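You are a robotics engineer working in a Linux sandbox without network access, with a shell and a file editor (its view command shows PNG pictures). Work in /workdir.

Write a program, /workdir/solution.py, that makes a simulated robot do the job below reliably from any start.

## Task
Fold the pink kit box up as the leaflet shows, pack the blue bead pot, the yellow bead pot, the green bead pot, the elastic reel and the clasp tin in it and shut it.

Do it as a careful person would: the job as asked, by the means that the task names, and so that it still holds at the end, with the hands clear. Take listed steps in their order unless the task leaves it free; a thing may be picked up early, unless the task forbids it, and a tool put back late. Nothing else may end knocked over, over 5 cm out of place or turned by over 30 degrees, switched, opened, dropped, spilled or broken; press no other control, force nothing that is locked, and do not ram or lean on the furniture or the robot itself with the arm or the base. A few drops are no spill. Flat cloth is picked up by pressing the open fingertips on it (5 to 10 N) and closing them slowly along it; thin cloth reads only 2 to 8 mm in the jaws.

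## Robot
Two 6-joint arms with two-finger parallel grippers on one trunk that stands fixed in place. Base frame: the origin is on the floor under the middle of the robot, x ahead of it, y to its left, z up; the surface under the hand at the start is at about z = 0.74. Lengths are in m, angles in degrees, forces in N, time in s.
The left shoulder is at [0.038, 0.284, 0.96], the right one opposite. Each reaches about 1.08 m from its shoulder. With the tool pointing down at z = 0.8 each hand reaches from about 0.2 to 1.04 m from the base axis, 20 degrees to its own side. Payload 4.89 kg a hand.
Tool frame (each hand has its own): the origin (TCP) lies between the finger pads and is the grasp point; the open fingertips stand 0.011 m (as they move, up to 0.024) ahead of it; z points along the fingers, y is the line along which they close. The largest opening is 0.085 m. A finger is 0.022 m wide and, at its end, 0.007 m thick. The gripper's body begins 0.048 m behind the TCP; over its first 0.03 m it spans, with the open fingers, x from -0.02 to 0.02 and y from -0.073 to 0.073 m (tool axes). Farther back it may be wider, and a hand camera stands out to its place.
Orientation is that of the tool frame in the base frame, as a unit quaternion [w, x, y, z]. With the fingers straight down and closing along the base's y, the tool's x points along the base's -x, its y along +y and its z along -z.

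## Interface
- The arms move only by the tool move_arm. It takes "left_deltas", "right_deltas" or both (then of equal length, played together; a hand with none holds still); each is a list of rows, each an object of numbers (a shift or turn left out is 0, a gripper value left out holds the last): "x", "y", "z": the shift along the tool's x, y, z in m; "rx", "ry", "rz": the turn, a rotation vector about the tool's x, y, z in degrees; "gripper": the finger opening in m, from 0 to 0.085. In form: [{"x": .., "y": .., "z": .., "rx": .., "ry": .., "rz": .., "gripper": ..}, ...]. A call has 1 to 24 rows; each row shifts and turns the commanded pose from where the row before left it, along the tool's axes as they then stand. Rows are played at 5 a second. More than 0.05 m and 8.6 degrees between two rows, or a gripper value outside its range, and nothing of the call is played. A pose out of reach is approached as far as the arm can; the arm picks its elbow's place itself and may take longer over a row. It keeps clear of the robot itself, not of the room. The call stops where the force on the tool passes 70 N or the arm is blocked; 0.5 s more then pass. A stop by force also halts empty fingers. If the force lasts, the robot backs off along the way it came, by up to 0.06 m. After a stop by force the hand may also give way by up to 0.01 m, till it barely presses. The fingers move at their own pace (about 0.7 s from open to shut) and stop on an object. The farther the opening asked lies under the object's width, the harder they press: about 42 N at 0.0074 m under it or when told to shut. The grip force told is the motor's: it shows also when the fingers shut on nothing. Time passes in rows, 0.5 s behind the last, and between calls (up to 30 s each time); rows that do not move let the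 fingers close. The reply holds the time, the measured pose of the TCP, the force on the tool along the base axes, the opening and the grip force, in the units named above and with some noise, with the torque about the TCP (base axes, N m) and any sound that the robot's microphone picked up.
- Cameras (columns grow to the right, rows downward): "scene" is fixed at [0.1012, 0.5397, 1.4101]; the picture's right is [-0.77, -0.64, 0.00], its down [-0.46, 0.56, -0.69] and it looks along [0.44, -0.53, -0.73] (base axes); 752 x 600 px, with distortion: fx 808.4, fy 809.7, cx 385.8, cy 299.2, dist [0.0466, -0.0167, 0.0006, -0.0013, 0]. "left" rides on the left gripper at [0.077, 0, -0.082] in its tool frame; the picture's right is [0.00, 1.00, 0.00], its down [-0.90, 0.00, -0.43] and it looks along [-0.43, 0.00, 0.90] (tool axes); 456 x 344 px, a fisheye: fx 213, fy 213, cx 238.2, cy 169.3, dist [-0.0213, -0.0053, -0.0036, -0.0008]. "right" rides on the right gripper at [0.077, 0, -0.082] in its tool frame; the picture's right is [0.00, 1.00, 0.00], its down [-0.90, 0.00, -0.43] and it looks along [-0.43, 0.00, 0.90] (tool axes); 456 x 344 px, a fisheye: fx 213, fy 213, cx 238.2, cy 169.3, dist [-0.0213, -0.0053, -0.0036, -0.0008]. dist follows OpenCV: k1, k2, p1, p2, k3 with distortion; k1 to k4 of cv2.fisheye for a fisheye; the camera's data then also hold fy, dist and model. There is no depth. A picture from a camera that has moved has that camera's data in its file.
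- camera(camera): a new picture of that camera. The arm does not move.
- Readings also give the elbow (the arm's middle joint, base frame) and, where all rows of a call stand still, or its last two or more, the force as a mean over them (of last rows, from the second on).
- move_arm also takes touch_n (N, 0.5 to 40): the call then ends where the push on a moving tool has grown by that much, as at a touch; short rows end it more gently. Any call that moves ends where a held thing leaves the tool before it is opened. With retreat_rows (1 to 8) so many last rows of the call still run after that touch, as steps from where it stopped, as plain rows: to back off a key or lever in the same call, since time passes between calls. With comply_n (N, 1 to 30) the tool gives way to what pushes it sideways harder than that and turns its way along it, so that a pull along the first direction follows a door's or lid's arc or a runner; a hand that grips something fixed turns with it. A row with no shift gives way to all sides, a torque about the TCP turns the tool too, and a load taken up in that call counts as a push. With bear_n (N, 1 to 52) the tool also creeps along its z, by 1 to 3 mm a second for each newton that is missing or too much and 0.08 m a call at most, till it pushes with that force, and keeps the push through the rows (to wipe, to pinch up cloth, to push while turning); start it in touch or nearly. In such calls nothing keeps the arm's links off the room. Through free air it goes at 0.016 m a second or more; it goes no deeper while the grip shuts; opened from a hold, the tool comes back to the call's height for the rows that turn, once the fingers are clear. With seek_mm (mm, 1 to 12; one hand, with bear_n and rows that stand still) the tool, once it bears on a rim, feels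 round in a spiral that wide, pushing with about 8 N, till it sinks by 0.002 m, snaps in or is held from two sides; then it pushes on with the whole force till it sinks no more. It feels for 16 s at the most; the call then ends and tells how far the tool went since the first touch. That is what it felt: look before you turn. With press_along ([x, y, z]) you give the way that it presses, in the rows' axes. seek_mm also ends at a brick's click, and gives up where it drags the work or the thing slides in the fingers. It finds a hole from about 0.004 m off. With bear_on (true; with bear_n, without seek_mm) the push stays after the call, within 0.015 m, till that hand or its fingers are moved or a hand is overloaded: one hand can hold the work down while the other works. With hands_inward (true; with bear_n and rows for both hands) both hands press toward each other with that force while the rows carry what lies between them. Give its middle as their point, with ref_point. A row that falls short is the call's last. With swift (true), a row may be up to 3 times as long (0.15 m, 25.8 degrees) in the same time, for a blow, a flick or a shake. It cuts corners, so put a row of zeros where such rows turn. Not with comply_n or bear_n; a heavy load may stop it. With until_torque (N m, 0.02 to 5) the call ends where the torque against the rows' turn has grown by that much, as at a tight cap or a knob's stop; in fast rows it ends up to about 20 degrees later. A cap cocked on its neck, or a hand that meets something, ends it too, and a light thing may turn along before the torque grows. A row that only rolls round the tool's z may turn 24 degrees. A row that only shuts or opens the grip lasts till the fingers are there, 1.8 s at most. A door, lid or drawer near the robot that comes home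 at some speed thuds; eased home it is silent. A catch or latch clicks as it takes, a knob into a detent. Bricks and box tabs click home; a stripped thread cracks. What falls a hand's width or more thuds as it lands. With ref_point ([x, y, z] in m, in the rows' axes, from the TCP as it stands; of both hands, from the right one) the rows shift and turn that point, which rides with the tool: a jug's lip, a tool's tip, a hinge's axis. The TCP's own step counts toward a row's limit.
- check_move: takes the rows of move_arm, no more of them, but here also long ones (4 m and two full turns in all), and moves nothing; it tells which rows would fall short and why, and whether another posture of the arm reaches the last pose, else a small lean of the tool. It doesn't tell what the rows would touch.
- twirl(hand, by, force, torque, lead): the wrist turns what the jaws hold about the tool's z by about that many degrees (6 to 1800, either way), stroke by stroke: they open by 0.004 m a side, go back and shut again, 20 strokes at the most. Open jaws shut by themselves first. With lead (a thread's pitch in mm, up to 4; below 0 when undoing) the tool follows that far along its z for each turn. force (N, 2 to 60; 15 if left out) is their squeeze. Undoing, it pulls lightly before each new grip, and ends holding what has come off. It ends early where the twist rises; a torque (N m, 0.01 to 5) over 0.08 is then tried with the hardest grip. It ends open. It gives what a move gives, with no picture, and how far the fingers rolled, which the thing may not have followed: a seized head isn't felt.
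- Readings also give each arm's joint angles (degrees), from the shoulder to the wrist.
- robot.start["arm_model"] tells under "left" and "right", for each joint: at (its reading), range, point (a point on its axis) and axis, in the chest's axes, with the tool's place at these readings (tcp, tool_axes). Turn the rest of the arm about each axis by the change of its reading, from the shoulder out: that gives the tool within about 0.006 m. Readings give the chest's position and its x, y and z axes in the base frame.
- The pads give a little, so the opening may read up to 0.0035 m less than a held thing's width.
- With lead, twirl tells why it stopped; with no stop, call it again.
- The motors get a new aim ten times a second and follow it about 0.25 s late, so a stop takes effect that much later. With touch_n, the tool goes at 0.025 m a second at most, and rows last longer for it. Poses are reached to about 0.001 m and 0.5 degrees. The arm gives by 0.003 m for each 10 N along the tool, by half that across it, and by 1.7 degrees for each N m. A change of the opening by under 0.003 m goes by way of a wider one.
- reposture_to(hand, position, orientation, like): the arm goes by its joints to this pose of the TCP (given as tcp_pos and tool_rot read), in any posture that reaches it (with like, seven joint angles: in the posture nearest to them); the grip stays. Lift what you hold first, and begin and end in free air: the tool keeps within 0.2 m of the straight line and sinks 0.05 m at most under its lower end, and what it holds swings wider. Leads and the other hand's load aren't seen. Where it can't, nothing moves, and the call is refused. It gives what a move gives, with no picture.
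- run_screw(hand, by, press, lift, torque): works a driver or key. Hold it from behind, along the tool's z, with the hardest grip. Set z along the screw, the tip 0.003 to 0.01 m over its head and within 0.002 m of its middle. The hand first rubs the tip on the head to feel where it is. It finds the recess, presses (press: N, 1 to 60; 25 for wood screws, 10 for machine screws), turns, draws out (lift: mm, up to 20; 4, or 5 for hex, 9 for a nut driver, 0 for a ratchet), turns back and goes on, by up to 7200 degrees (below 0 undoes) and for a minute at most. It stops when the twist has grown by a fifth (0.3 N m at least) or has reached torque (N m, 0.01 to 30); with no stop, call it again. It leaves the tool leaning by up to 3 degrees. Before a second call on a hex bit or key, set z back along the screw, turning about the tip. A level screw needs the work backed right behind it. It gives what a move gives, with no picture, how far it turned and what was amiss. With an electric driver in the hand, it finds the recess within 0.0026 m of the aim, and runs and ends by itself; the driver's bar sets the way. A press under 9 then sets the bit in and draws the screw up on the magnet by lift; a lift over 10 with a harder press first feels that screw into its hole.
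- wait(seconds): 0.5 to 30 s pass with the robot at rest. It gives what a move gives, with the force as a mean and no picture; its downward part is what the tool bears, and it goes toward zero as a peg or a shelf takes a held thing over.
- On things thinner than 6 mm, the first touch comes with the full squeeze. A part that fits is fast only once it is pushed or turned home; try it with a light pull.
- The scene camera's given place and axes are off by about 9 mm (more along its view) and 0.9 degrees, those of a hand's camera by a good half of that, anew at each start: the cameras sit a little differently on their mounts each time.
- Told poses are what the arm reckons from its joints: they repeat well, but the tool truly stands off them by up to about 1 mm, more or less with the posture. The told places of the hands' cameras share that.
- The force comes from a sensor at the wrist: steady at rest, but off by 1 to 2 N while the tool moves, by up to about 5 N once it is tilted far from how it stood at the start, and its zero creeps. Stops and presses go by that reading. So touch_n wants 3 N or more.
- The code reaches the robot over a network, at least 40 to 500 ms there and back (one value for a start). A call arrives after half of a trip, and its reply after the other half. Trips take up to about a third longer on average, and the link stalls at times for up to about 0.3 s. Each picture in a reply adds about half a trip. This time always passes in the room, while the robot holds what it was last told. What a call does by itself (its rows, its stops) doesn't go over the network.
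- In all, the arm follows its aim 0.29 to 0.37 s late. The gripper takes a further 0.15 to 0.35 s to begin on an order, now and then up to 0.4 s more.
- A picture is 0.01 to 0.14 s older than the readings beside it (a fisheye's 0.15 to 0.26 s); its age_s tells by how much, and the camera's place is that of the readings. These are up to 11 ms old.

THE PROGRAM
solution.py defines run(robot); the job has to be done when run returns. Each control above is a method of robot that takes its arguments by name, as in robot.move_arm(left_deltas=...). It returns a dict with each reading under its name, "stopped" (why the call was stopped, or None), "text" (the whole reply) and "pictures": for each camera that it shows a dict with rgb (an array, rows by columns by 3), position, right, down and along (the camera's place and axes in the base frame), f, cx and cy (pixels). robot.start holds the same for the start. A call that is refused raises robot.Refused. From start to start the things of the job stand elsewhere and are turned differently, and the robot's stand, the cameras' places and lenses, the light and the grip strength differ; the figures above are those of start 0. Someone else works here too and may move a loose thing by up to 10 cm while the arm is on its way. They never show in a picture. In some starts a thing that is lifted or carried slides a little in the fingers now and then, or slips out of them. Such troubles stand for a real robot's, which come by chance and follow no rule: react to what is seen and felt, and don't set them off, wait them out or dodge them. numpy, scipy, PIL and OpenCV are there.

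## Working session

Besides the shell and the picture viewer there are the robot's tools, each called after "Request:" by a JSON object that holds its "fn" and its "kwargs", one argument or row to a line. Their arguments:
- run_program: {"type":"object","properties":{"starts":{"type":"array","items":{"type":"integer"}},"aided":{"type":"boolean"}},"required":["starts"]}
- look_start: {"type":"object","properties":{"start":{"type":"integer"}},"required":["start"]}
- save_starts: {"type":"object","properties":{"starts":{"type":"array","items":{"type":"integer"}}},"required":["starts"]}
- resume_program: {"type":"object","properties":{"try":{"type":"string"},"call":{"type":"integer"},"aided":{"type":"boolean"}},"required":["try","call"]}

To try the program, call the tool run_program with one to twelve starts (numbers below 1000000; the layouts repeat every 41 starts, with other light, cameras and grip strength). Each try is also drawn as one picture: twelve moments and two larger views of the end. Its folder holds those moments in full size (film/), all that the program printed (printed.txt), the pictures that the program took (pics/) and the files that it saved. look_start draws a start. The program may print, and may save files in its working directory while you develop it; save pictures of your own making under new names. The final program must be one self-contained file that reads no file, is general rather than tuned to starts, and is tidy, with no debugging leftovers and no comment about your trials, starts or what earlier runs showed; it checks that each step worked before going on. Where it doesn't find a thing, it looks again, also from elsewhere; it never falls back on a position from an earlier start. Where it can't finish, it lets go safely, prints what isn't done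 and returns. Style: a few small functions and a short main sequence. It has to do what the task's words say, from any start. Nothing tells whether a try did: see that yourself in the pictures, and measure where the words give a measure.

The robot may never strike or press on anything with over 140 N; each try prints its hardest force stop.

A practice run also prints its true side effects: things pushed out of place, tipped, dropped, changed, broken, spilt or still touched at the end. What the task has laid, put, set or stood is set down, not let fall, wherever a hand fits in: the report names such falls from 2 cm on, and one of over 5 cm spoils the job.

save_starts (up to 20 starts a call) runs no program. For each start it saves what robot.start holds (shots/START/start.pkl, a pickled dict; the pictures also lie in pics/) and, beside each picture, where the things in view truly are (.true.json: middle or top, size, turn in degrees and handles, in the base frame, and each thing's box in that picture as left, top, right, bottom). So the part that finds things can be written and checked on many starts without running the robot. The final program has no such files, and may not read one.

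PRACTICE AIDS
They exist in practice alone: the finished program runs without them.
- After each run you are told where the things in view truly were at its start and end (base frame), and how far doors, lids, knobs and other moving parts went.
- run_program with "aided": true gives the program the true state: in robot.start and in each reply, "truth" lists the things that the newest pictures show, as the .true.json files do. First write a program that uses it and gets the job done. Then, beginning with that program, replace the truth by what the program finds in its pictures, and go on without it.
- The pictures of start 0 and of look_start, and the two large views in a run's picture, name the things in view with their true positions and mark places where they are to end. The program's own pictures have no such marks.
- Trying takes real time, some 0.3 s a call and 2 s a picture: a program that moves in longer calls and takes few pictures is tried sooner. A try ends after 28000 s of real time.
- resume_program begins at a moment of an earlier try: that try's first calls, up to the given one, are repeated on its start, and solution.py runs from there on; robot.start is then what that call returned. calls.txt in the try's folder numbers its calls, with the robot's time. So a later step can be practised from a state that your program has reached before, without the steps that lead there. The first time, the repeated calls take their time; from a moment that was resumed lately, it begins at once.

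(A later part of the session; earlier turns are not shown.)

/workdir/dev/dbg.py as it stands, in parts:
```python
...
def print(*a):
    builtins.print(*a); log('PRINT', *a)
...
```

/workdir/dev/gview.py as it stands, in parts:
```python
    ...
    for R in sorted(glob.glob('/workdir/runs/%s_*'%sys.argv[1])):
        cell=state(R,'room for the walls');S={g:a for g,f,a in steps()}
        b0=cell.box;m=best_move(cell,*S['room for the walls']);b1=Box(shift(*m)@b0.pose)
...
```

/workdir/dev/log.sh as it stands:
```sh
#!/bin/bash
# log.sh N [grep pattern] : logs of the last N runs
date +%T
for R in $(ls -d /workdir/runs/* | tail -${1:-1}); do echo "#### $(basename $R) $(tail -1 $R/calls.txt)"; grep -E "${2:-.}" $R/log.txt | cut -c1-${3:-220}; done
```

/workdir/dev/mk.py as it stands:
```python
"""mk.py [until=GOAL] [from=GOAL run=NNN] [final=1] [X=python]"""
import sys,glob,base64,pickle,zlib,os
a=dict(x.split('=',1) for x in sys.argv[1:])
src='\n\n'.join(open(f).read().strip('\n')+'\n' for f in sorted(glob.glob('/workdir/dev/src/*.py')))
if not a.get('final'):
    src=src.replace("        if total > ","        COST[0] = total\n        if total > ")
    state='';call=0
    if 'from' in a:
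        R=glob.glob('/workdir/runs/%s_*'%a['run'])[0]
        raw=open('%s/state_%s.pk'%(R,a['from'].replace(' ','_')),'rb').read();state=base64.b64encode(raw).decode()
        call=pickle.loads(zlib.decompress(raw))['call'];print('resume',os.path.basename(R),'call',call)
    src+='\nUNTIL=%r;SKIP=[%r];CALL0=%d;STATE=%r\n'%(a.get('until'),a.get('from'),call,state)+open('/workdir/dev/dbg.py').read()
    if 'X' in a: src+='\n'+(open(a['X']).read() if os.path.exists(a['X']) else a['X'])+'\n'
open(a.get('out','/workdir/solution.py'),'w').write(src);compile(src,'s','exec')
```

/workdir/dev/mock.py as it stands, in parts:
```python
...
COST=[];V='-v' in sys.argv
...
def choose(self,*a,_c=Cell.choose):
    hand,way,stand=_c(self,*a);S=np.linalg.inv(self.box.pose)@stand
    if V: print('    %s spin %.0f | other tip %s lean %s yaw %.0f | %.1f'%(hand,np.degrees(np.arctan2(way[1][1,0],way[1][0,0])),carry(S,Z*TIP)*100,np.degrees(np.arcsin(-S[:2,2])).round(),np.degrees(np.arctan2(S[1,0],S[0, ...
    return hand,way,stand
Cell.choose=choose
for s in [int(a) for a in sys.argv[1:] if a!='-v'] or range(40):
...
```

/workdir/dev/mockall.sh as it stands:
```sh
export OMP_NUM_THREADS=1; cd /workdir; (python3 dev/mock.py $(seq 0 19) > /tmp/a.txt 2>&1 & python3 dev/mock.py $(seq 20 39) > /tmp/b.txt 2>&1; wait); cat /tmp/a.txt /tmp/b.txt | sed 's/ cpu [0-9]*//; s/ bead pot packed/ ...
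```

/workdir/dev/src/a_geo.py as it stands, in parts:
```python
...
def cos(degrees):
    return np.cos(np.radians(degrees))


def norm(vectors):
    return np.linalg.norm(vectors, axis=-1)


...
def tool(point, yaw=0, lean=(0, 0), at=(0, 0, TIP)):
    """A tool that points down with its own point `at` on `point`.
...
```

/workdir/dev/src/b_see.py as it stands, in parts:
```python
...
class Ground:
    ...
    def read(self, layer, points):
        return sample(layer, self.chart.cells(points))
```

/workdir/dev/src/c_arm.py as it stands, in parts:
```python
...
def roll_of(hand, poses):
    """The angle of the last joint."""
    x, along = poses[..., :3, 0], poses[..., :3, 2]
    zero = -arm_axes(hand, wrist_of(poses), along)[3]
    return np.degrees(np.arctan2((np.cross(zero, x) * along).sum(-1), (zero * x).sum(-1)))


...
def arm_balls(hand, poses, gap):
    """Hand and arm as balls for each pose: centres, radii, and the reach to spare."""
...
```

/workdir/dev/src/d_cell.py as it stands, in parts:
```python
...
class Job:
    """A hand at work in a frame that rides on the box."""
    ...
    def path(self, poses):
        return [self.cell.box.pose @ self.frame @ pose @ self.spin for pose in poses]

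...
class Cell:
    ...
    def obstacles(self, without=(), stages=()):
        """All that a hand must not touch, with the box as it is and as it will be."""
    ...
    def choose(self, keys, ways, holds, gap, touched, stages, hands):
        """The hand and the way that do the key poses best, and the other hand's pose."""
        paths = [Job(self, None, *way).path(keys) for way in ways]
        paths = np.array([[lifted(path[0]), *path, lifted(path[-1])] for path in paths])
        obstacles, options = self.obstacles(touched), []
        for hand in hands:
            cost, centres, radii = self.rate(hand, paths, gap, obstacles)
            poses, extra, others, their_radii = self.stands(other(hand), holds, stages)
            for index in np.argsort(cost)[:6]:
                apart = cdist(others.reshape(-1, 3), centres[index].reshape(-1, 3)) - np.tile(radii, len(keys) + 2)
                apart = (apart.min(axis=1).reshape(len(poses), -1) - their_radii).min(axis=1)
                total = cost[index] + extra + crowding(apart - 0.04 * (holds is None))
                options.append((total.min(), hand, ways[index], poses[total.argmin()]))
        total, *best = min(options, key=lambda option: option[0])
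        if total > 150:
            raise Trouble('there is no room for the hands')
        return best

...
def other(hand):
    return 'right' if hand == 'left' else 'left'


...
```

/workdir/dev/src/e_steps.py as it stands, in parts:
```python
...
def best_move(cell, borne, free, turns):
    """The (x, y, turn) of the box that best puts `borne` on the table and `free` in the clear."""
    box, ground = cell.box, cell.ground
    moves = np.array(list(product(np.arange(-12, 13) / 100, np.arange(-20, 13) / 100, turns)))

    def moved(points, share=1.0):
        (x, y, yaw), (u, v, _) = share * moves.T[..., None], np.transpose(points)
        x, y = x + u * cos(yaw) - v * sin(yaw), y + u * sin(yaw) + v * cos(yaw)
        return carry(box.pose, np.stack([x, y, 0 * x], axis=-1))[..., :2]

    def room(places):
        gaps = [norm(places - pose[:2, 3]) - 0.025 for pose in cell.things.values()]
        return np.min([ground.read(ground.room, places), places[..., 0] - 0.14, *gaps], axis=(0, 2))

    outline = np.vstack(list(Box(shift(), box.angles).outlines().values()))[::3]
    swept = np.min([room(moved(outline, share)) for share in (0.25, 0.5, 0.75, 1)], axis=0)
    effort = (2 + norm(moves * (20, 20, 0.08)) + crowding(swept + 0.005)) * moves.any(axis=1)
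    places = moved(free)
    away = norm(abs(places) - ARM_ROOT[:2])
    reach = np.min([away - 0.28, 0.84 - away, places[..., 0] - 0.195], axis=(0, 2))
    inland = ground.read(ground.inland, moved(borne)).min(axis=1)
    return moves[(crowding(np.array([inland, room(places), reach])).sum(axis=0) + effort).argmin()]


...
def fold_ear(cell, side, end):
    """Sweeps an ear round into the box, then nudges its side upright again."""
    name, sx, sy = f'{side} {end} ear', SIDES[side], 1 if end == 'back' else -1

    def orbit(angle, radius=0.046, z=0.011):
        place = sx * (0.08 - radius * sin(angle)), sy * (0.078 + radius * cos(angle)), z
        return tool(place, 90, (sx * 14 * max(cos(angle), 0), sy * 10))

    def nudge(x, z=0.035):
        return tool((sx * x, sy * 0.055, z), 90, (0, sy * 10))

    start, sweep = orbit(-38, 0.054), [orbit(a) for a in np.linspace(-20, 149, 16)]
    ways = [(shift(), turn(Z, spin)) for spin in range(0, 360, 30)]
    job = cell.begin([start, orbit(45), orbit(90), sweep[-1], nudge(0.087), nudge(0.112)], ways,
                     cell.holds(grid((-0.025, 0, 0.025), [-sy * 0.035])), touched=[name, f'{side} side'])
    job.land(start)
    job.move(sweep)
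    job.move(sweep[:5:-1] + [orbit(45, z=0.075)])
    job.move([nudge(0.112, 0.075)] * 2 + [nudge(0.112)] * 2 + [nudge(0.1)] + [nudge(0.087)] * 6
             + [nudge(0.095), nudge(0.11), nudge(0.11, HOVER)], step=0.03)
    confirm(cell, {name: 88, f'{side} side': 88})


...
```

```bash
cd /workdir; python3 - <<'EOF'
p='/workdir/dev/mock.py';s=open(p).read()
s=s.replace("    return hand,way,stand\n","""    if V and COST[-1]>30:
        P=np.array(Job(self,None,*way).path(a[0]));c,r,sp=arm_balls(hand,P,a[3]);c2,r2,sp2=arm_balls(other(hand),stand,0)
        O=self.obstacles(a[4]);d,i=O.query(c);d=d-r;k=np.unravel_index(d.argmin(),d.shape);d2,i2=self.obstacles((),a[5]).query(c2);d2=d2-r2
        hh=norm(c[:,:,None]-c2)-r[:,None]-r2;kk=np.unravel_index(hh.argmin(),hh.shape)
        print('    WHY',goal,hand,'spare',(sp*1e3).round(),'roll',roll_of(hand,P).round(),'ob %.0f key%d ball%d at'%(d.min()*1e3,*k),O.data[i[k]],'| other sp %.0f ob %.0f b%d | hh %.0f'%(sp2*1e3,d2.min()*1e3,d2.argmin(),hh.min()*1e3),*kk)
    return hand,way,stand
""")
open(p,'w').write(s)
EOF
OMP_NUM_THREADS=1 python3 dev/mock.py -v 2 3 5 8 10 16 18 21 24 25 28 30 | grep -E "WHY|yaw.*cpu" | cut -c1-230; sed -i 's/if total > 150/if total > 15000/' dev/src/d_cell.py;  OMP_NUM_THREADS=1 python3 dev/mock.py -v 2 3 5 18 21 | grep -E "WHY" | cut -c1-230
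```

```text
2 TL yaw 166 x 0.34 t 656 cpu 17  mv(-4,7,0) [right front ear in FAIL 1035] mv(3,-4,20)
3  yaw 126 x 0.57 t 539 cpu 13  mv(-0,-4,-5) [back wall up FAIL 452] [lid shut FAIL 453]
    WHY right front ear in right spare [39. 73. 62. 61. 67. 58.] roll [-117. -124. -131. -132. -128. -126.] ob 24 key0 ball16 at [0.12 0.12 0.88] | other sp 205 ob 20 b11 | hh -3 2 17 19
    WHY clasp tin packed right spare [202.] roll [-47.] ob -6 key0 ball7 at [ 0.47 -0.04  0.79] | other sp 173 ob 109 b35 | hh 146 0 18 16
5 TL yaw -178 x 0.33 t 672 cpu 16  mv(-3,1,0) [right back ear in FAIL 215] [right front ear in hh-2] mv(-4,-5,-10) mv(0,0,5) [clasp tin packed c41]
    WHY back wall up right spare [-6. 26. 15.] roll [139. 152. 159.] ob 57 key0 ball19 at [ 0.12 -0.2   0.94] | other sp 148 ob 2 b0 | hh 98 2 14 19
8 L yaw 139 x 0.59 t 631 cpu 13  [back wall up c88 sp0]
    WHY back wall up right spare [ 86. 189. 230.] roll [6. 4. 3.] ob -14 key0 ball19 at [ 0.12 -0.16  0.94] | other sp 116 ob 2 b0 | hh 98 2 16 19
10 L yaw 123 x 0.66 t 648 cpu 14  mv(6,3,0) [back wall up c88 ob-14]
    WHY yellow bead pot packed left spare [32.] roll [149.] ob -12 key0 ball2 at [0.68 0.22 0.79] | other sp 147 ob 87 b5 | hh 267 0 33 17
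16  yaw 127 x 0.64 t 642 cpu 14  [yellow bead pot packed c134]
18 TL yaw -173 x 0.34 t 671 cpu 12  mv(-1,3,0) [right back ear in FAIL 584] [right front ear in hh-3] mv(-3,-9,-10)
21 TL yaw 156 x 0.42 t 638 cpu 13  mv(-2,8,-0) [right back ear in ob1] [right front ear in FAIL 310] mv(1,-10,5)
24  yaw 142 x 0.72 t 638 cpu 14  mv(12,4,-0) [yellow bead pot packed FAIL 15281]
    WHY right back ear in right spare [ -8.  67. 139. 137. 106.  84.] roll [-30. -28. -25. -18. -20. -19.] ob 48 key0 ball19 at [ 0.12 -0.2   0.94] | other sp 206 ob 46 b14 | hh 37 3 16 4
25 TL yaw -169 x 0.44 t 662 cpu 17  mv(2,-3,0) [right back ear in c119 sp-2] mv(-1,-6,5)
28 TL yaw 172 x 0.36 t 650 cpu 17  [right back ear in FAIL 174] [right front ear in ob-6] mv(-5,-6,-5) mv(-2,0,5)
    WHY right front ear in right spare [ 88. 152. 172. 143. 116.  91.] roll [43. 37. 31. 31. 34. 36.] ob 68 key0 ball19 at [0.12 0.14 0.94] | other sp 220 ob 10 b3 | hh -11 1 22 19
30 T yaw 169 x 0.43 t 683 cpu 15  mv(3,3,-0) [right front ear in c97 hh-11] mv(-2,-1,-0) mv(-1,0,5)
    WHY right front ear in right spare [ 74. 137. 155. 123.  98.  73.] roll [48. 42. 36. 36. 39. 42.] ob 52 key0 ball14 at [0.12 0.2  0.84] | other sp 208 ob 20 b11 | hh -28 1 22 19
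    WHY back wall up right spare [ 28. 188. 277.] roll [0. 0. 0.] ob -26 key0 ball19 at [ 0.12 -0.2   0.94] | other sp 122 ob 2 b0 | hh 103 2 16 19
    WHY right back ear in right spare [-11.  21.  22.  34.  34.  38.] roll [-151. -155. -155. -148. -148. -145.] ob 0 key0 ball19 at [ 0.12 -0.2   0.94] | other sp 172 ob 46 b14 | hh 30 3 3 3
    WHY right front ear in right spare [39. 73. 62. 61. 67. 58.] roll [-117. -124. -131. -132. -128. -126.] ob 24 key0 ball16 at [0.12 0.12 0.88] | other sp 182 ob 10 b3 | hh -2 2 17 19
    WHY clasp tin packed right spare [202.] roll [-47.] ob -6 key0 ball7 at [ 0.47 -0.04  0.79] | other sp 173 ob 109 b35 | hh 146 0 18 16
    WHY right back ear in left spare [ 37. 102. 125.  98.  69.  44.] roll [-43. -36. -30. -30. -33. -36.] ob 24 key0 ball14 at [ 0.12 -0.16  0.84] | other sp 181 ob 20 b16 | hh -24 2 17 20
    WHY right front ear in left spare [-13.  63. 100. 107.  80.  55.] roll [125. 116. 108. 103. 107. 108.] ob 40 key0 ball14 at [0.38 0.41 0.8 ] | other sp 146 ob 28 b3 | hh 29 3 16 16
```

```bash
cd /workdir; ls runs/040_start14/film; python3 - <<'EOF'
import cv2
im=cv2.imread('/workdir/runs/040_start14/film.png');print(im.shape);cv2.imwrite('/workdir/dev/m.png',cv2.resize(im,None,fx=.6,fy=.6,interpolation=cv2.INTER_AREA))
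EOF
```

```text
00_0s.png
01_0s.png
02_10s.png
03_10s.png
04_10s.png
05_10s.png
06_18s.png
07_18s.png
08_18s.png
09_18s.png
10_19s.png
11_19s.png
(1000, 1280, 3)
```

View /workdir/dev/m.png

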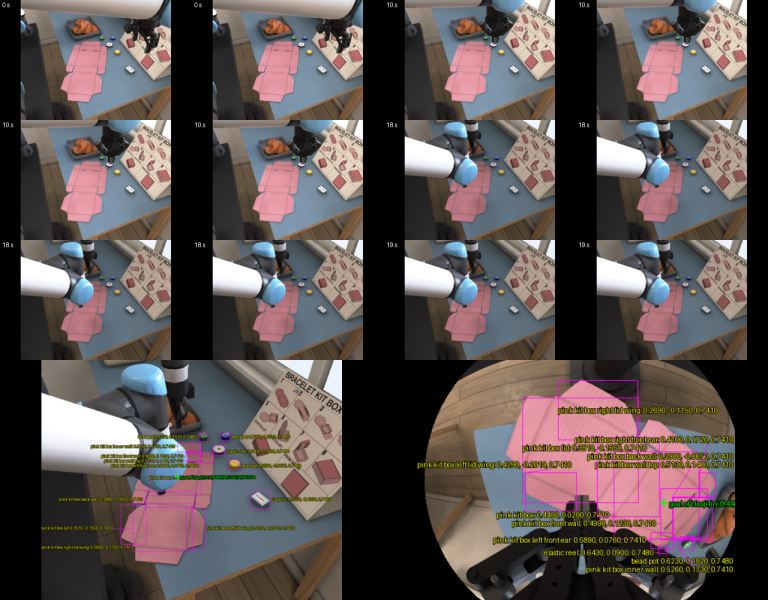

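```bash
cd /workdir; python3 - <<'EOF'
import re
p='/workdir/dev/src/d_cell.py';s=open(p).read()
s=re.sub(r"TRUNK = .*","TRUNK = np.array([(x, y / 50, z) for y in range(-25, 26) for x, z in ((.15, .76), (.15, .8), (.11, .8))])",s)
s=s.replace('if total > 15000','if total > 200')
open(p,'w').write(s)
p='/workdir/dev/src/e_steps.py';s=open(p).read()
s=s.replace("return tool(place, 90, (sx * 14 * max(cos(angle), 0), sy * 10))","lean = sx * np.interp(angle, (-38, -5, 20, 90), (0, 12, 12, 0)), sy * np.interp(angle, (-20, 45), (0, 10))\n        return tool(place, 90, lean)")
s=s.replace("z), 90, (0, sy * 10))","z), 90, (0, sy * 6))")
s=s.replace("[start, orbit(45), orbit(90),","[start, orbit(0), orbit(45), orbit(90),")
s=s.replace("places[..., 0] - 0.195]","places[..., 0] - 0.185]").replace("places[..., 0] - 0.14,","places[..., 0] - 0.15,")
open(p,'w').write(s)
EOF
bash dev/mockall.sh | grep '\[' | head -30
```

```text
0 TL yaw 146 x 0.41  mv(-1,4,0) mv(-5,-4,-5) mv(4,-5,20) [bwup sp6]
2 TL yaw 166 x 0.34  mv(-3,7,0) [Rfrontear c54 sp3] mv(-3,0,5) mv(1,0,10)
5 TL yaw -178 x 0.33  mv(-3,0,0) mv(-3,-4,-10) mv(-1,0,5) [clasp tin packed c41]
8 L yaw 139 x 0.59  [bwup c88 sp0]
13 TL yaw 171 x 0.34  mv(-2,4,0) mv(-5,-4,-10) mv(4,3,20) [yellow c134]
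15 TL yaw -170 x 0.41  mv(6,8,-0) mv(1,5,-0) [room for the front c52] mv(-2,-7,-5)
16  yaw 127 x 0.64  [yellow c134]
20 TL yaw 157 x 0.37  mv(-3,-3,-0) mv(1,8,-0) mv(-4,-14,-15) mv(-4,5,20) [clasp tin packed sp-6]
21 TL yaw 156 x 0.42  mv(-2,8,-0) mv(-6,1,-10) [room for the wings c54] mv(5,-4,20)
24  yaw 142 x 0.72  mv(12,4,-0) [yellow FAIL 15281]
26 L yaw 134 x 0.60  [bwup c68 sp1]
31 T yaw 166 x 0.43  mv(-1,5,0) [room for the front c52] mv(-2,0,5)
35 L yaw 133 x 0.62  mv(2,1,0) [clasp tin packed c88 sp-0 roll172] [lid shut sp-0 roll172]
37 T yaw -11 x 0.50  mv(-11,5,-0) mv(1,-3,15) [room for the lid sp-28]
```

```bash
cd /workdir; sed -i "s/'room for the walls'/'room for the sides'/g" dev/gview.py; python3 dev/mk.py
```

```text
(no output)
```

Request:
{"fn": "run_program", "kwargs": {
  "starts": [7],
  "aided": true
}}

```text
start 7: the program ran to its end; ended at 940 s after 371 calls; force stops 1, the hardest at 70 N; side effects: none; picture: runs/042_start7/film.png
truly, at the start (base frame, m): pink kit box middle [0.424, -0.003, 0.741], turned 170.0 degrees; bead pot middle [0.627, 0.129, 0.748], turned -69.0 degrees; pink kit box inside top [0.424, -0.005, 0.743], turned 170.0 degrees; bead pot middle [0.611, -0.144, 0.748], turned -86.0 degrees; bead pot middle [0.598, -0.017, 0.748], turned -41.0 degrees; elastic reel middle [0.546, -0.283, 0.748], turned -65.0 degrees; clasp tin middle [0.576, -0.215, 0.748], turned -16.0 degrees; pink kit box left front ear middle [0.543, 0.084, 0.741], turned to -0.0 degrees (shut 90.0, open 0.0); orange t-shirt middle [0.487, 0.374, 0.77], its own corners (two of the hem, then the upper outer ends) [[0.505, 0.367, 0.745], [0.471, 0.425, 0.745], [0.449, 0.461, 0.749], [0.553, 0.301, 0.745]], the middle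 of its top edge [0.487, 0.489, 0.745], 24% lying open; pink kit box left lid wing middle [0.476, -0.228, 0.741], turned to 0.0 degrees (shut 90.0, open 0.0); pink kit box inner wall middle [0.453, 0.157, 0.741], turned to 0.0 degrees (shut 90.0, open 0.0); leaflet middle [0.786, -0.042, 0.873], turned -87.0 degrees; grey basket middle [0.48, 0.39, 0.76], turned -90.0 degrees; pink kit box wall top middle [0.448, 0.13, 0.741], turned to -0.0 degrees (shut 90.0, open 0.0); pink kit box lid flap middle [0.369, -0.303, 0.741], turned to 0.0 degrees (shut 90.0, open 0.0); pink kit box front wall middle [0.443, 0.102, 0.741], turned to -0.0 degrees (shut 90.0, open 0.0)
truly, at the end (base frame, m): pink kit box middle [0.47, 0.031, 0.741], turned 163.0 degrees; bead pot middle [0.627, 0.129, 0.748], turned -69.0 degrees; pink kit box inside top [0.469, 0.03, 0.743], turned 163.0 degrees; bead pot middle [0.611, -0.144, 0.748], turned -86.0 degrees; bead pot middle [0.572, -0.096, 0.748], turned -41.0 degrees; elastic reel middle [0.546, -0.283, 0.748], turned -65.0 degrees; clasp tin middle [0.576, -0.215, 0.748], turned -16.0 degrees; orange t-shirt middle [0.487, 0.374, 0.77], its own corners (two of the hem, then the upper outer ends) [[0.505, 0.367, 0.745], [0.471, 0.425, 0.745], [0.449, 0.461, 0.749], [0.553, 0.301, 0.745]], the middle of its top edge [0.487, 0.489, 0.745], 24% lying open; grey basket middle [0.48, 0.39, 0.76], turned -90.0 degrees; pink kit box lid flap middle [0.385, -0.241, 0.785], turned to 79.7 degrees (shut 90.0, open 0.0); pink kit box left lid wing middle [0.478, -0.189, 0.775], turned to 85.2 degrees (shut 90.0, open 0.0); pink kit box lid middle [0.408, -0.167, 0.756], turned to -0.0 degrees (shut 90.0, open 0.0); pink kit box right lid wing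 middle [0.336, -0.146, 0.775], turned to 80.9 degrees (shut 90.0, open 0.0); pink kit box wall top middle [0.493, 0.106, 0.792], turned to 81.8 degrees (shut 90.0, open 0.0); pink kit box front wall middle [0.494, 0.11, 0.767], turned to 89.5 degrees (shut 90.0, open 0.0); pink kit box inner wall middle [0.492, 0.103, 0.768], turned to 97.3 degrees (shut 90.0, open 0.0)
truly, parts that move: pink kit box left front ear turns from 90 (shut) to 0 (open) degrees: -0 at the start, -27.9 to 164.8 on the way, 89.6 at the end; pink kit box left lid wing turns from 90 (shut) to 0 (open) degrees: 0 at the start, 0 to 142.9 on the way, 85.2 at the end; pink kit box inner wall turns from 90 (shut) to 0 (open) degrees: 0 at the start, -1.4 to 102.4 on the way, 97.3 at the end; pink kit box wall top turns from 90 (shut) to 0 (open) degrees: -0 at the start, -0 to 98.1 on the way, 81.8 at the end; pink kit box lid flap turns from 90 (shut) to 0 (open) degrees: 0 at the start, 0 to 149.2 on the way, 79.7 at the end; pink kit box front wall turns from 90 (shut) to 0 (open) degrees: -0 at the start, -0 to 90.5 on the way, 89.5 at the end; pink kit box lid turns from 90 (shut) to 0 (open) degrees: 0 at the start, -0.3 to 15.1 on the way, -0 at the end; pink kit box left back ear turns from 90 (shut) to 0 (open) degrees: 0 at the start, -27.9 to 168.8 on the way, 88.1 at the end
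front wall up: the front wall rests at 10 degrees
right wing in: stopped in row 9 (right hand): the force on the tool passed its limit at 70 N (the readings are from after the stop); the commanded pose is now the measured one
left wing in: the left wing rests at 159 degrees
back wall creased: the box does not look as it should
back wall up: there is no room for the hands
back wall up: the holding hand does not bear on the card
back wall up: the holding hand does not bear on the card
Not done: back wall up, blue bead pot packed, yellow bead pot packed, green bead pot packed, elastic reel packed, clasp tin packed, lid shut
```

```bash
cd /workdir; bash dev/log.sh 1 . 200
```

```text
14:57:21
#### 042_start7 371 939.8 s move_arm
== blank found  call 0 t 0 real 0
  14 survey sup 1183 err[ 0.5  0.6 -0.4] ela:2 blu:2 cla:1 yel:1 gre:2
  mounts [ 0.6 -2.2  0.2  0.4 -0.   0.2] [  3.   -0.9 -10.9   0.2   0.1   0.3]
== room for the sides  call 14 t 24 real 46
  14 choose left spin 0 at [0. 0.] | other tip [-1.7 27.1 18.7] lean [-0.  0.] yaw 11 | cost 0.4 (0.0s)
  16 look sup 143 err[ 0.4  0.3 -0.4] cla:235
  22 look sup 279 err[0.7 0.6 0.3] moved[20.1 14.   0.7]
== right side up  call 22 t 40 real 76
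  22 choose left spin 0 at [ 7.6 -2. ] | other tip [-3.1  2.5  0.5] lean [-10.  17.] yaw 30 | cost 1.4 (0.6s)
  25 look sup 204 err[0.6 0.2 0.1]
  40 look sup 156 err[ 1.4  0.6 -0.3] moved[-2.2 -0.1 -0.4] rs=87/87 rfe=0/-13 rbe=0/-13
== left side up  call 40 t 98 real 187
  40 choose right spin 0 at [-7.6  2. ] | other tip [ 2.3 -2.5  0.6] lean [ 10. -17.] yaw 2 | cost 3.0 (0.5s)
  43 look sup 231 err[ 0.5  0.5 -0.3]
  58 look sup 182 err[0.4 0.8 0.1] ls=82/88 lfe=0/-13 lbe=0/-13
== right back ear in  call 58 t 157 real 302
  58 choose right spin -90 at [0. 0.] | other tip [-2.5 -2.9  0.5] lean [ -0. -20.] yaw 0 | cost 1.2 (0.9s)
  61 look sup 181 err[0.6 0.7 0.1]
  71 look sup 87 err[1.  1.9 0. ] moved[ 0.3  2.2 -0. ] rbe=89/88 ls=63/88
== left back ear in  call 71 t 191 real 367
  71 choose right spin -60 at [0. 0.] | other tip [ 0.  -2.9  0.5] lean [ -0. -20.] yaw -0 | cost 1.0 (0.9s)
  75 look sup 203 err[-0.2  0.5  0.1] moved[-1.1 -2.4  0.1]
  85 look sup 145 err[ 0.6 -0.5  0. ] ls=89/88 lbe=86/89
== right front ear in  call 85 t 227 real 440
  86 choose left spin 180 at [0. 0.] | other tip [3.  2.4 0.6] lean [-17.  10.] yaw 88 | cost 2.7 (0.6s)
  89 look sup 152 err[ 1.2  0.9 -0. ] lbe=90/89
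  99 look sup 113 err[ 0.8  0.6 -0. ] rfe=90/90 ls=82/88 lbe=86/89
== left front ear in  call 99 t 262 real 506
  99 choose left spin 180 at [0. 0.] | other tip [-3.   2.4  0.6] lean [17. 10.] yaw 92 | cost 2.2 (0.7s)
  103 look sup 172 err[0.1 0.4 0.3] rfe=94/90 ls=86/88
  113 look sup 150 err[-0.   0.8 -0.4] lfe=87/87
== room for the front  call 113 t 297 real 573
== front wall up  call 113 t 297 real 574
  114 choose left spin 0 at [ 0.  -8.2] | other tip [0.  4.5 0.3] lean [-0.  0.] yaw 90 | cost 3.6 (0.2s)
  117 look sup 150 err[ 0.7  0.6 -0.5] lbe=93/89
  128 look sup 87 err[ 1.   1.4 -0.3] fw=10/? wt=7/5 iw=4/-1 lfe=81/87 lbe=88/89
PRINT front wall up: the front wall rests at 10 degrees
  140 choose left spin 0 at [ 0.  -8.2] | other tip [-1.   3.8  0.6] lean [20.  0.] yaw 62 | cost 5.2 (0.1s)
  143 look sup 151 err[ 0.6  0.7 -0.3] fw=9/8 wt=1/5 iw=0/-1 ls=81/88 lfe=107/87 lbe=91/89
  154 look sup 102 err[ 0.   0.6 -0.3] fw=40/? wt=5/7 iw=-2/1 rbe=86/88 ls=89/88 lbe=88/88
== inner wall rolled over  call 154 t 388 real 734
  154 choose left spin 0 at [0. 0.] | other tip [0.6 3.5 0.7] lean [-10.  17.] yaw -28 | cost 7.0 (0.1s)
  158 look sup 219 err[ 1.1  1.7 -0.5] fw=38/38 rfe=86/90 rbe=89/88 ls=84/88 lfe=90/?
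  [171] ['roll_front'] heard: click, click
== room for the wings  call 175 t 445 real 827
  176 choose left spin 0 at [0. 0.] | other tip [-0.6  9.6 13.3] lean [-8. 14.] yaw -21 | cost 0.4 (0.0s)
  178 look sup 109 err[0.8 0.2 0.1] moved[-2.1 -2.9  0.6] fw=87/90 wt=90/81 iw=90/98 rfe=90/90 lfe=90/90 lbe=84/88
  186 look sup 333 err[ 0.9 -0.6 -0.3] moved[ -8.9 -36.9  -5.4] wt=167/82 iw=15/98 lfe=82/90 lbe=80/88
== right wing in  call 186 t 465 real 861
  186 choose right spin 0 at [ 7.2 22.2] | other tip [-2.6 19.1  0.6] lean [-17. -10.] yaw -32 | cost 1.7 (0.4s)
  189 look sup 205 err[-0.7  1.5 -0.6] moved[-1.6  2.1 -0.3] fw=82/? rfe=64/? ls=87/89
  [195] ['fold_up', 'pry_up'] stopped in row 9 (right hand): the force on the tool passed its limit at 70 N (the readings are from after the stop); the commanded pose is now the measured one
PRINT right wing in: stopped in row 9 (right hand): the force on the tool passed its limit at 70 N (the readings are from after the stop); the commanded pose is now the measured one
  207 choose left spin 0 at [ 7.2 20.2] | other tip [-3.5 24.7  0.5] lean [-10.  17.] yaw 30 | cost 1.9 (0.4s)
  210 look sup 267 err[ 0.7  0.2 -0.5] moved[-4.  -0.7  0. ] fw=76/? wt=177/? iw=-1/? rfe=61/? rbe=181/88 lfe=70/?
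  225 look sup 259 err[-1.   0.4 -0.7] moved[-7.7 -0.5 -1.2] rw=80/81 lfe=59/?
== left wing in  call 225 t 566 real 1006
  225 choose right spin 0 at [-7.2 22.2] | other tip [ 2.7 19.7  0.6] lean [ 10. -17.] yaw 2 | cost 3.4 (0.3s)
  228 look sup 234 err[ 0.8  1.5 -0.2] moved[1.8 1.1 0.5] fw=85/? rs=90/89 rw=75/81 rfe=65/? lfe=63/?
  243 look sup 232 err[0.8 1.9 0.6] rw=71/81 lw=159/84
PRINT left wing in: the left wing rests at 159 degrees
  255 choose right spin 180 at [-7.2 24.2] | other tip [ 3.1 20.1  0.8] lean [  0. -30.] yaw -27 | cost 3.7 (0.3s)
  258 look sup 124 err[1.  0.9 0.5] wt=199/? iw=-16/? rs=84/89 rw=80/81 rfe=81/? rbe=177/88 lw=195/84 lfe=80/?
  277 look sup 146 err[0.3 1.1 0.6] rs=107/89 rbe=185/88 lw=82/85
== room for the lid  call 277 t 725 real 1246
  277 choose left spin 0 at [0. 0.] | other tip [-11.5  24.2  10. ] lean [-0. -0.] yaw -0 | cost 2.0 (0.0s)
  279 look sup 145 err[-0.   2.2  0.3] rbe=180/88 ls=95/89 lbe=83/88
  285 look sup 229 err[1.3 0.8 0.6] moved[-30.8 -26.7  -0.7] wt=219/82 rs=87/89 ls=87/89
== flap in  call 285 t 741 real 1267
  285 choose right spin 0 at [-2.  28.5] | other tip [ 1.9 18.   0.6] lean [ 10. -17.] yaw 2 | cost 2.0 (0.4s)
  288 look sup 112 err[0.5 1.3 0.4] rs=79/89
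  303 look sup 112 err[ 1.9 -1.1  0.7] moved[ 4.  -3.7  1.3] flap=82/89 rs=76/89
== back wall creased  call 303 t 800 real 1364
  303 choose right spin 0 at [0. 0.] | other tip [-0.  -8.3  5.3] lean [  0. -10.] yaw -45 | cost 18.6 (0.0s)
PRINT back wall creased: the box does not look as it should
  317 choose right spin 0 at [0. 0.] | other tip [-0.  -8.3  5.3] lean [  0. -18.] yaw -44 | cost 16.7 (0.0s)
  320 look sup 215 err[ 1.5 -1.   0.3] fw=90/90 wt=174/82 iw=-0/97 flap=95/89 rs=87/? rfe=87/90 ls=83/?
  332 look sup 227 err[ 1.5  1.1 -0.2] moved[-1.2  2.8 -0.5] fw=86/90 bw=13/? lid=-3/? flap=78/80 lw=88/85 lfe=77/90
== back wall up  call 332 t 856 real 1436
PRINT back wall up: there is no room for the hands
  344 choose left spin 180 at [0.  8.2] | other tip [-0.  -8.3  5.3] lean [  0. -10.] yaw -135 | cost 12.3 (0.0s)
  347 look sup 118 err[  -2.5  192.9 -179.8] moved[  -4.6  191.7 -179.6] fw=105/90 wt=179/82 iw=-5/97 bw=8/? lid=8/0 flap=83/80 rs=110/? rw=96/81 rfe=92/90 rbe=176/? ls=91/? lw=78/85 lfe=85/90 lbe=87/
PRINT back wall up: the holding hand does not bear on the card
  363 choose left spin 180 at [0.  8.2] | other tip [-0.  -8.3  5.3] lean [  0. -10.] yaw -135 | cost 3.3 (0.0s)
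  366 look sup 115 err[  -1.4  194.  -179.8] moved[-0.9 -5.3 -0. ] fw=116/90 bw=-2/? lid=18/-0 flap=91/80 rw=91/81 ls=83/?
PRINT back wall up: the holding hand does not bear on the card
PRINT Not done: back wall up, blue bead pot packed, yellow bead pot packed, green bead pot packed, elastic reel packed, clasp tin packed, lid shut
end real 1532 14:30:27
```

```bash
cd /workdir
awk '($1>=26&&$1<=38)||($1>=45&&$1<=54)||($1>=118&&$1<=126)||($1>=146&&$1<=152)||($1>=190&&$1<=196)||($1>=213&&$1<=220)||($1>=231&&$1<=237)||($1>=291&&$1<=298)' runs/042_start7/moves.txt | sed 's/ g0.000[0-9]//g; s/  */ /g; s/fold_up>//' | cut -c1-130
```

```text
26 49.5 begin>hold>land l0 F[-0.2 -0.5 0.3] r5 F[-0.3 -0.4 1.1]
27 51.7 begin>hold>land l0 F[-0.2 -0.6 0. ] r5 F[-0.3 -0.3 0.8]
28 54.4 begin>hold>push l0 F[ 0.2 -0.3 -0.3] r8 F[-7.3 -3.2 31.4]
29 56.6 pry_up>land l5 F[0.3 0.1 0.1] r0 F[-6.8 -3.1 31.6]
30 58.8 pry_up>land l5 F[-0.4 -0.3 0.4] r0 F[-7.2 -2.9 31.2]
31 63.9 pry_up l20 F[-14.8 5.5 4.7] r0 F[ 2.7 -3.2 28.5]
32 66.6 pry_up l8 F[-0.3 -0.2 0.2] r0 F[ 1.9 -3.2 28.9]
33 72.3 pry_up>push l23 F[-4.9 1.4 0.7] r0 F[ 2.2 -2.8 28.3]
34 74.4 fold_up l5 F[-7.1 3.1 14.9] r0 F[ 2.9 -2.8 28.6]
35 90.3 wait l0 F[-4.2 2.1 10. ] r0 F[ 2.5 -2.6 28.6]
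36 93.9 fold_up l12 F[ 0.1 -0.4 -0.1] r0 F[ 2.3 -2.5 28.8]
37 95.7 lift l3 F[-0.6 -0.1 -0.5] r0 F[ 1.8 -2.5 28.8]
38 97.6 lift l0 F[-0.2 -0.4 0. ] r4 F[-0.7 0.1 0.7]
45 111.3 begin>hold>land l5 F[-0.4 0.2 0.1] r0 F[-0.5 -0.5 0. ]
46 114.0 begin>hold>push l8 F[-4. 2.6 29.1] r0 F[-0.4 -0.1 0.1]
47 116.1 pry_up>land l0 F[-4.1 2.7 29.3] r5 F[-0.1 0.3 0.8]
48 118.2 pry_up>land l0 F[-4.1 2.5 29. ] r5 F[-0.6 0.4 0.7]
49 123.3 pry_up l0 F[-6.8 3.2 30.8] r20 F[12.2 -7.5 5.7]
50 126.0 pry_up l0 F[-6.7 3. 30.5] r8 F[-0.5 0.2 0.6]
51 131.7 pry_up>push l0 F[-6.7 2.8 30.7] r23 F[ 4.2 0.1 -1.2]
52 133.9 fold_up l0 F[-6.4 2.9 30.6] r5 F[ 9.1 -4.4 12.6]
53 149.8 wait l0 F[-6.4 2.9 30. ] r0 F[ 6.3 -2.9 9.2]
54 153.2 fold_up l0 F[-6.4 2.5 29.6] r12 F[-0.8 0. 0.1]
118 307.0 begin>hold>land l0 F[-0.1 -0.5 0.3] r5 F[-0.7 0. 0.6]
119 309.1 begin>hold>land l0 F[-0.3 -0.6 0.5] r5 F[-0.7 0.3 1.3]
120 311.8 begin>hold>push l0 F[-0.2 -0.2 0.3] r8 F[-7.5 -5.5 36.1]
121 314.0 lift_front>land l5 F[-0.5 -0.5 0.5] r0 F[-7.4 -5.3 36. ]
122 316.1 lift_front>land l5 F[-0.3 -0.3 -0.4] r0 F[-7.1 -5.2 36.2]
123 319.2 lift_front l10 F[ 2.1 13. 0.1] r0 F[-6.7 -5.7 36.1]
124 324.7 lift_front>push l22 F[0.1 4.1 1.8] r0 F[-6.4 -5.6 35.9]
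125 327.9 lift_front l10 F[-0.1 -0.1 -0.2] r0 F[-6.1 -5. 35.8]
126 330.8 lift_front l9 F[-0.2 -0.5 0.1] r0 F[-5.8 -4.8 35.6]
146 369.5 begin>hold>push l0 F[-0.4 -0.5 0.3] r8 F[-5. -2.1 27.8]
147 371.7 lift_front>land l5 F[-0.7 -0.6 0. ] r0 F[-4.8 -1.9 28.1]
148 373.8 lift_front>land l5 F[-0.2 -0.4 0.7] r0 F[-4.3 -1.8 27.5]
149 376.8 lift_front l9 F[1.4 3.2 1. ] r0 F[-4.5 -2. 27.9]
150 382.3 lift_front>push l22 F[ 0.6 0.2 -0.3] r0 F[-4.1 -1.8 27.7]
151 385.4 lift_front l10 F[0.7 1. 1.1] r0 F[-4.1 -2. 27.7]
152 388.3 lift_front l9 F[ 0. -0.8 -0.3] r0 F[-4. -2.1 27.7]
190 475.0 begin>hold>land l5 F[-1.3 -1. 0.5] r0 F[ 0.1 -0.1 0.8]
191 477.1 begin>hold>land l5 F[-1.4 -0.4 0.5] r0 F[-0.1 0.1 0.7]
192 479.9 begin>hold>push l8 F[-7.8 6. 24.8] r0 F[0. 0. 0.8]
193 482.0 pry_up>land l0 F[-7.9 5.7 25.3] r5 F[-0.2 0.2 0.9]
194 484.1 pry_up>land l0 F[-7.5 5.6 25. ] r5 F[-0.5 0. 0.9]
195 486.7 pry_up l0 F[0. 0.7 3.8] r20 F[0. 0.1 1.2]
196 488.6 let_go>lift l4 F[-1.2 -0.7 -0.3] r4 F[-0.5 -0.3 0.6]
213 523.6 begin>hold>push l0 F[-0.7 -0.5 0. ] r8 F[-8.1 0.5 39.2]
214 525.8 pry_up>land l5 F[-0.3 -0.5 0.5] r0 F[-7.8 0.8 39.1]
215 527.9 pry_up>land l5 F[-0.7 -0.6 0.4] r0 F[-7.7 0.6 38.8]
216 533.0 pry_up l20 F[-16. 9.3 4.7] r0 F[ 2.4 -2.5 36.1]
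217 535.5 pry_up l7 F[-0.5 -1.4 0.6] r0 F[ 2.1 -1.8 36.6]
218 541.2 pry_up>push l23 F[-5.9 -0.2 1.2] r0 F[ 2.2 -1.7 36.7]
219 543.3 fold_up l5 F[-3. -1.8 4.7] r0 F[ 2.4 -1.5 36.6]
220 559.2 wait l0 F[-2.4 -1.8 3.8] r0 F[ 2. -1.3 37.2]
231 582.8 begin>hold>push l8 F[-4.2 5.9 29.4] r0 F[0.1 0.3 0.5]
232 584.8 pry_up>land l0 F[-4. 5.5 29.2] r5 F[0.1 0.4 0.7]
233 587.0 pry_up>land l0 F[-3.9 5.3 29.4] r5 F[0.1 0.1 0.6]
234 592.1 pry_up l0 F[-8.7 6.5 30.5] r20 F[15. -8.5 8.1]
235 594.6 pry_up l0 F[-8.2 6.1 30.3] r7 F[-0.1 0.2 0.7]
236 600.3 pry_up>push l0 F[-8.2 5.9 30.2] r23 F[ 4.9 -0.8 -1. ]
237 602.5 fold_up l0 F[-7.8 5.4 29.8] r5 F[ 4.3 -1.1 2.6]
291 756.7 begin>hold>push l8 F[-4.9 3.9 27.9] r0 F[0.2 0.3 0.3]
292 758.9 pry_up>land l0 F[-2.5 4.6 28.6] r5 F[0.3 0.3 0.8]
293 761.0 pry_up>land l0 F[-2.1 4.3 28.7] r5 F[ 0.3 -0.2 0.6]
294 766.0 pry_up l0 F[-0.7 10.6 28.1] r20 F[ -2.6 -16.7 9.6]
295 768.5 pry_up l0 F[-0.6 9.9 28.8] r7 F[0.1 0.1 1. ]
296 774.2 pry_up>push l0 F[-0.2 9.6 28.6] r23 F[-0.4 -3.6 -0.2]
297 776.4 fold_up l0 F[-0.3 9.2 28.4] r5 F[-1.8 -0.9 3.4]
298 792.3 wait l0 F[-0.4 8.2 28.5] r0 F[ 0.7 -1.7 2.7]
```

```bash
cd /workdir; ls runs | tail -3; ls runs/042_start7 | head -40; wc -l dev/src/*.py; awk '($1>=303&&$1<=371)' runs/042_start7/moves.txt | sed 's/ g0.000[0-9]//g; s/  */ /g' | cut -c1-120 | head -22
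```

```text
040_start4
041_start32
042_start7
calls.txt
film
film.png
log.txt
moves.txt
pics
printed.txt
solution.py
state_back_wall_creased.pk
state_back_wall_up.pk
state_flap_in.pk
state_front_wall_up.pk
state_inner_wall_rolled_over.pk
state_left_back_ear_in.pk
state_left_front_ear_in.pk
state_left_side_up.pk
state_left_wing_in.pk
state_right_back_ear_in.pk
state_right_front_ear_in.pk
state_right_side_up.pk
state_right_wing_in.pk
state_room_for_the_front.pk
state_room_for_the_lid.pk
state_room_for_the_sides.pk
state_room_for_the_wings.pk
  165 dev/src/a_geo.py
  247 dev/src/b_see.py
  140 dev/src/c_arm.py
  219 dev/src/d_cell.py
  401 dev/src/e_steps.py
 1172 total
304 805.4 crease_back_wall>begin>travel l15 F[-0.6 -0.9 1. ] r15 F[ 0.2 -0.2 0.7] g0.0300
309 812.3 find_box>look_round>travel l11 F[-0.1 -0.7 0.2] r11 F[ 0.1 -0.2 0.3]
312 818.9 find_box>look_round>travel l21 F[-0.1 -0.4 0.5] r21 F[0.4 0.1 0.6]
315 823.6 find_box>look_round>travel l12 F[-0.6 -0.3 0.4] r12 F[ 0.5 -0.3 0.4]
318 832.2 crease_back_wall>begin>travel l15 F[-0.9 -0.4 0.9] r15 F[-0.2 -0.6 0.7] g0.0300
321 836.1 begin>hold>land l3 F[-0.6 0.1 0.1] r0 F[-0.1 -0.6 0.8] g0.0300
322 838.2 begin>hold>land l5 F[-0.5 -0.4 0.5] r0 F[ 0.4 -0.7 0.4] g0.0300
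323 840.5 begin>hold>push l6 F[-5. 0.8 17.6] r0 F[ 0.2 -0.4 0.4] g0.0300
324 842.6 crease_back_wall>land l0 F[-5. 0.1 17.7] r5 F[-0.1 -0.4 0.9] g0.0300
325 844.6 crease_back_wall>land l0 F[-4.5 0.2 17.8] r5 F[ 0.4 -0.4 0.9] g0.0300
326 846.6 crease_back_wall>grip l0 F[-4.2 0.3 17.8] r1 F[ 0.4 -0.2 1.3] g0.0031
327 849.7 crease_back_wall l0 F[-2.6 0.9 17.1] r10 F[ 1.7 -2.2 1.6] g0.0031
328 852.0 crease_back_wall l0 F[-2. 1.7 16.6] r6 F[ 1.6 2.2 -0.1] g0.0031
329 853.9 crease_back_wall>grip l0 F[-2.2 -0.8 17.1] r1 F[ 0.2 -0.1 0.6] g0.0400
330 855.6 crease_back_wall l0 F[-1.8 -0.7 16.5] r3 F[ 0.1 -0.5 0.6] g0.0400
333 859.3 let_go>lift l2 F[-0.4 -0.1 0.1] r0 F[ 0.3 -0.2 0.6] g0.0400
336 863.6 find_box>look_round>travel l9 F[ 0.3 -0.3 0. ] r9 F[ 0. -0.3 0.5]
339 870.1 find_box>look_round>travel l21 F[-0.4 -0.3 0.5] r21 F[ 0.2 -0.5 0.7]
342 874.9 find_box>look_round>travel l12 F[ 0. -0.5 0.4] r12 F[ 0.1 -0.4 1. ]
345 883.6 swing_cover_up>begin>travel l12 F[-1.2 0.3 0.2] r12 F[-0.4 -1. 1. ]
348 887.7 begin>hold>land l0 F[-1.3 -0.1 0.3] r3 F[ 0. -0.5 0.6]
349 889.8 begin>hold>land l0 F[-1.3 -0.4 0.3] r5 F[-0.1 -0.4 0.8]
```

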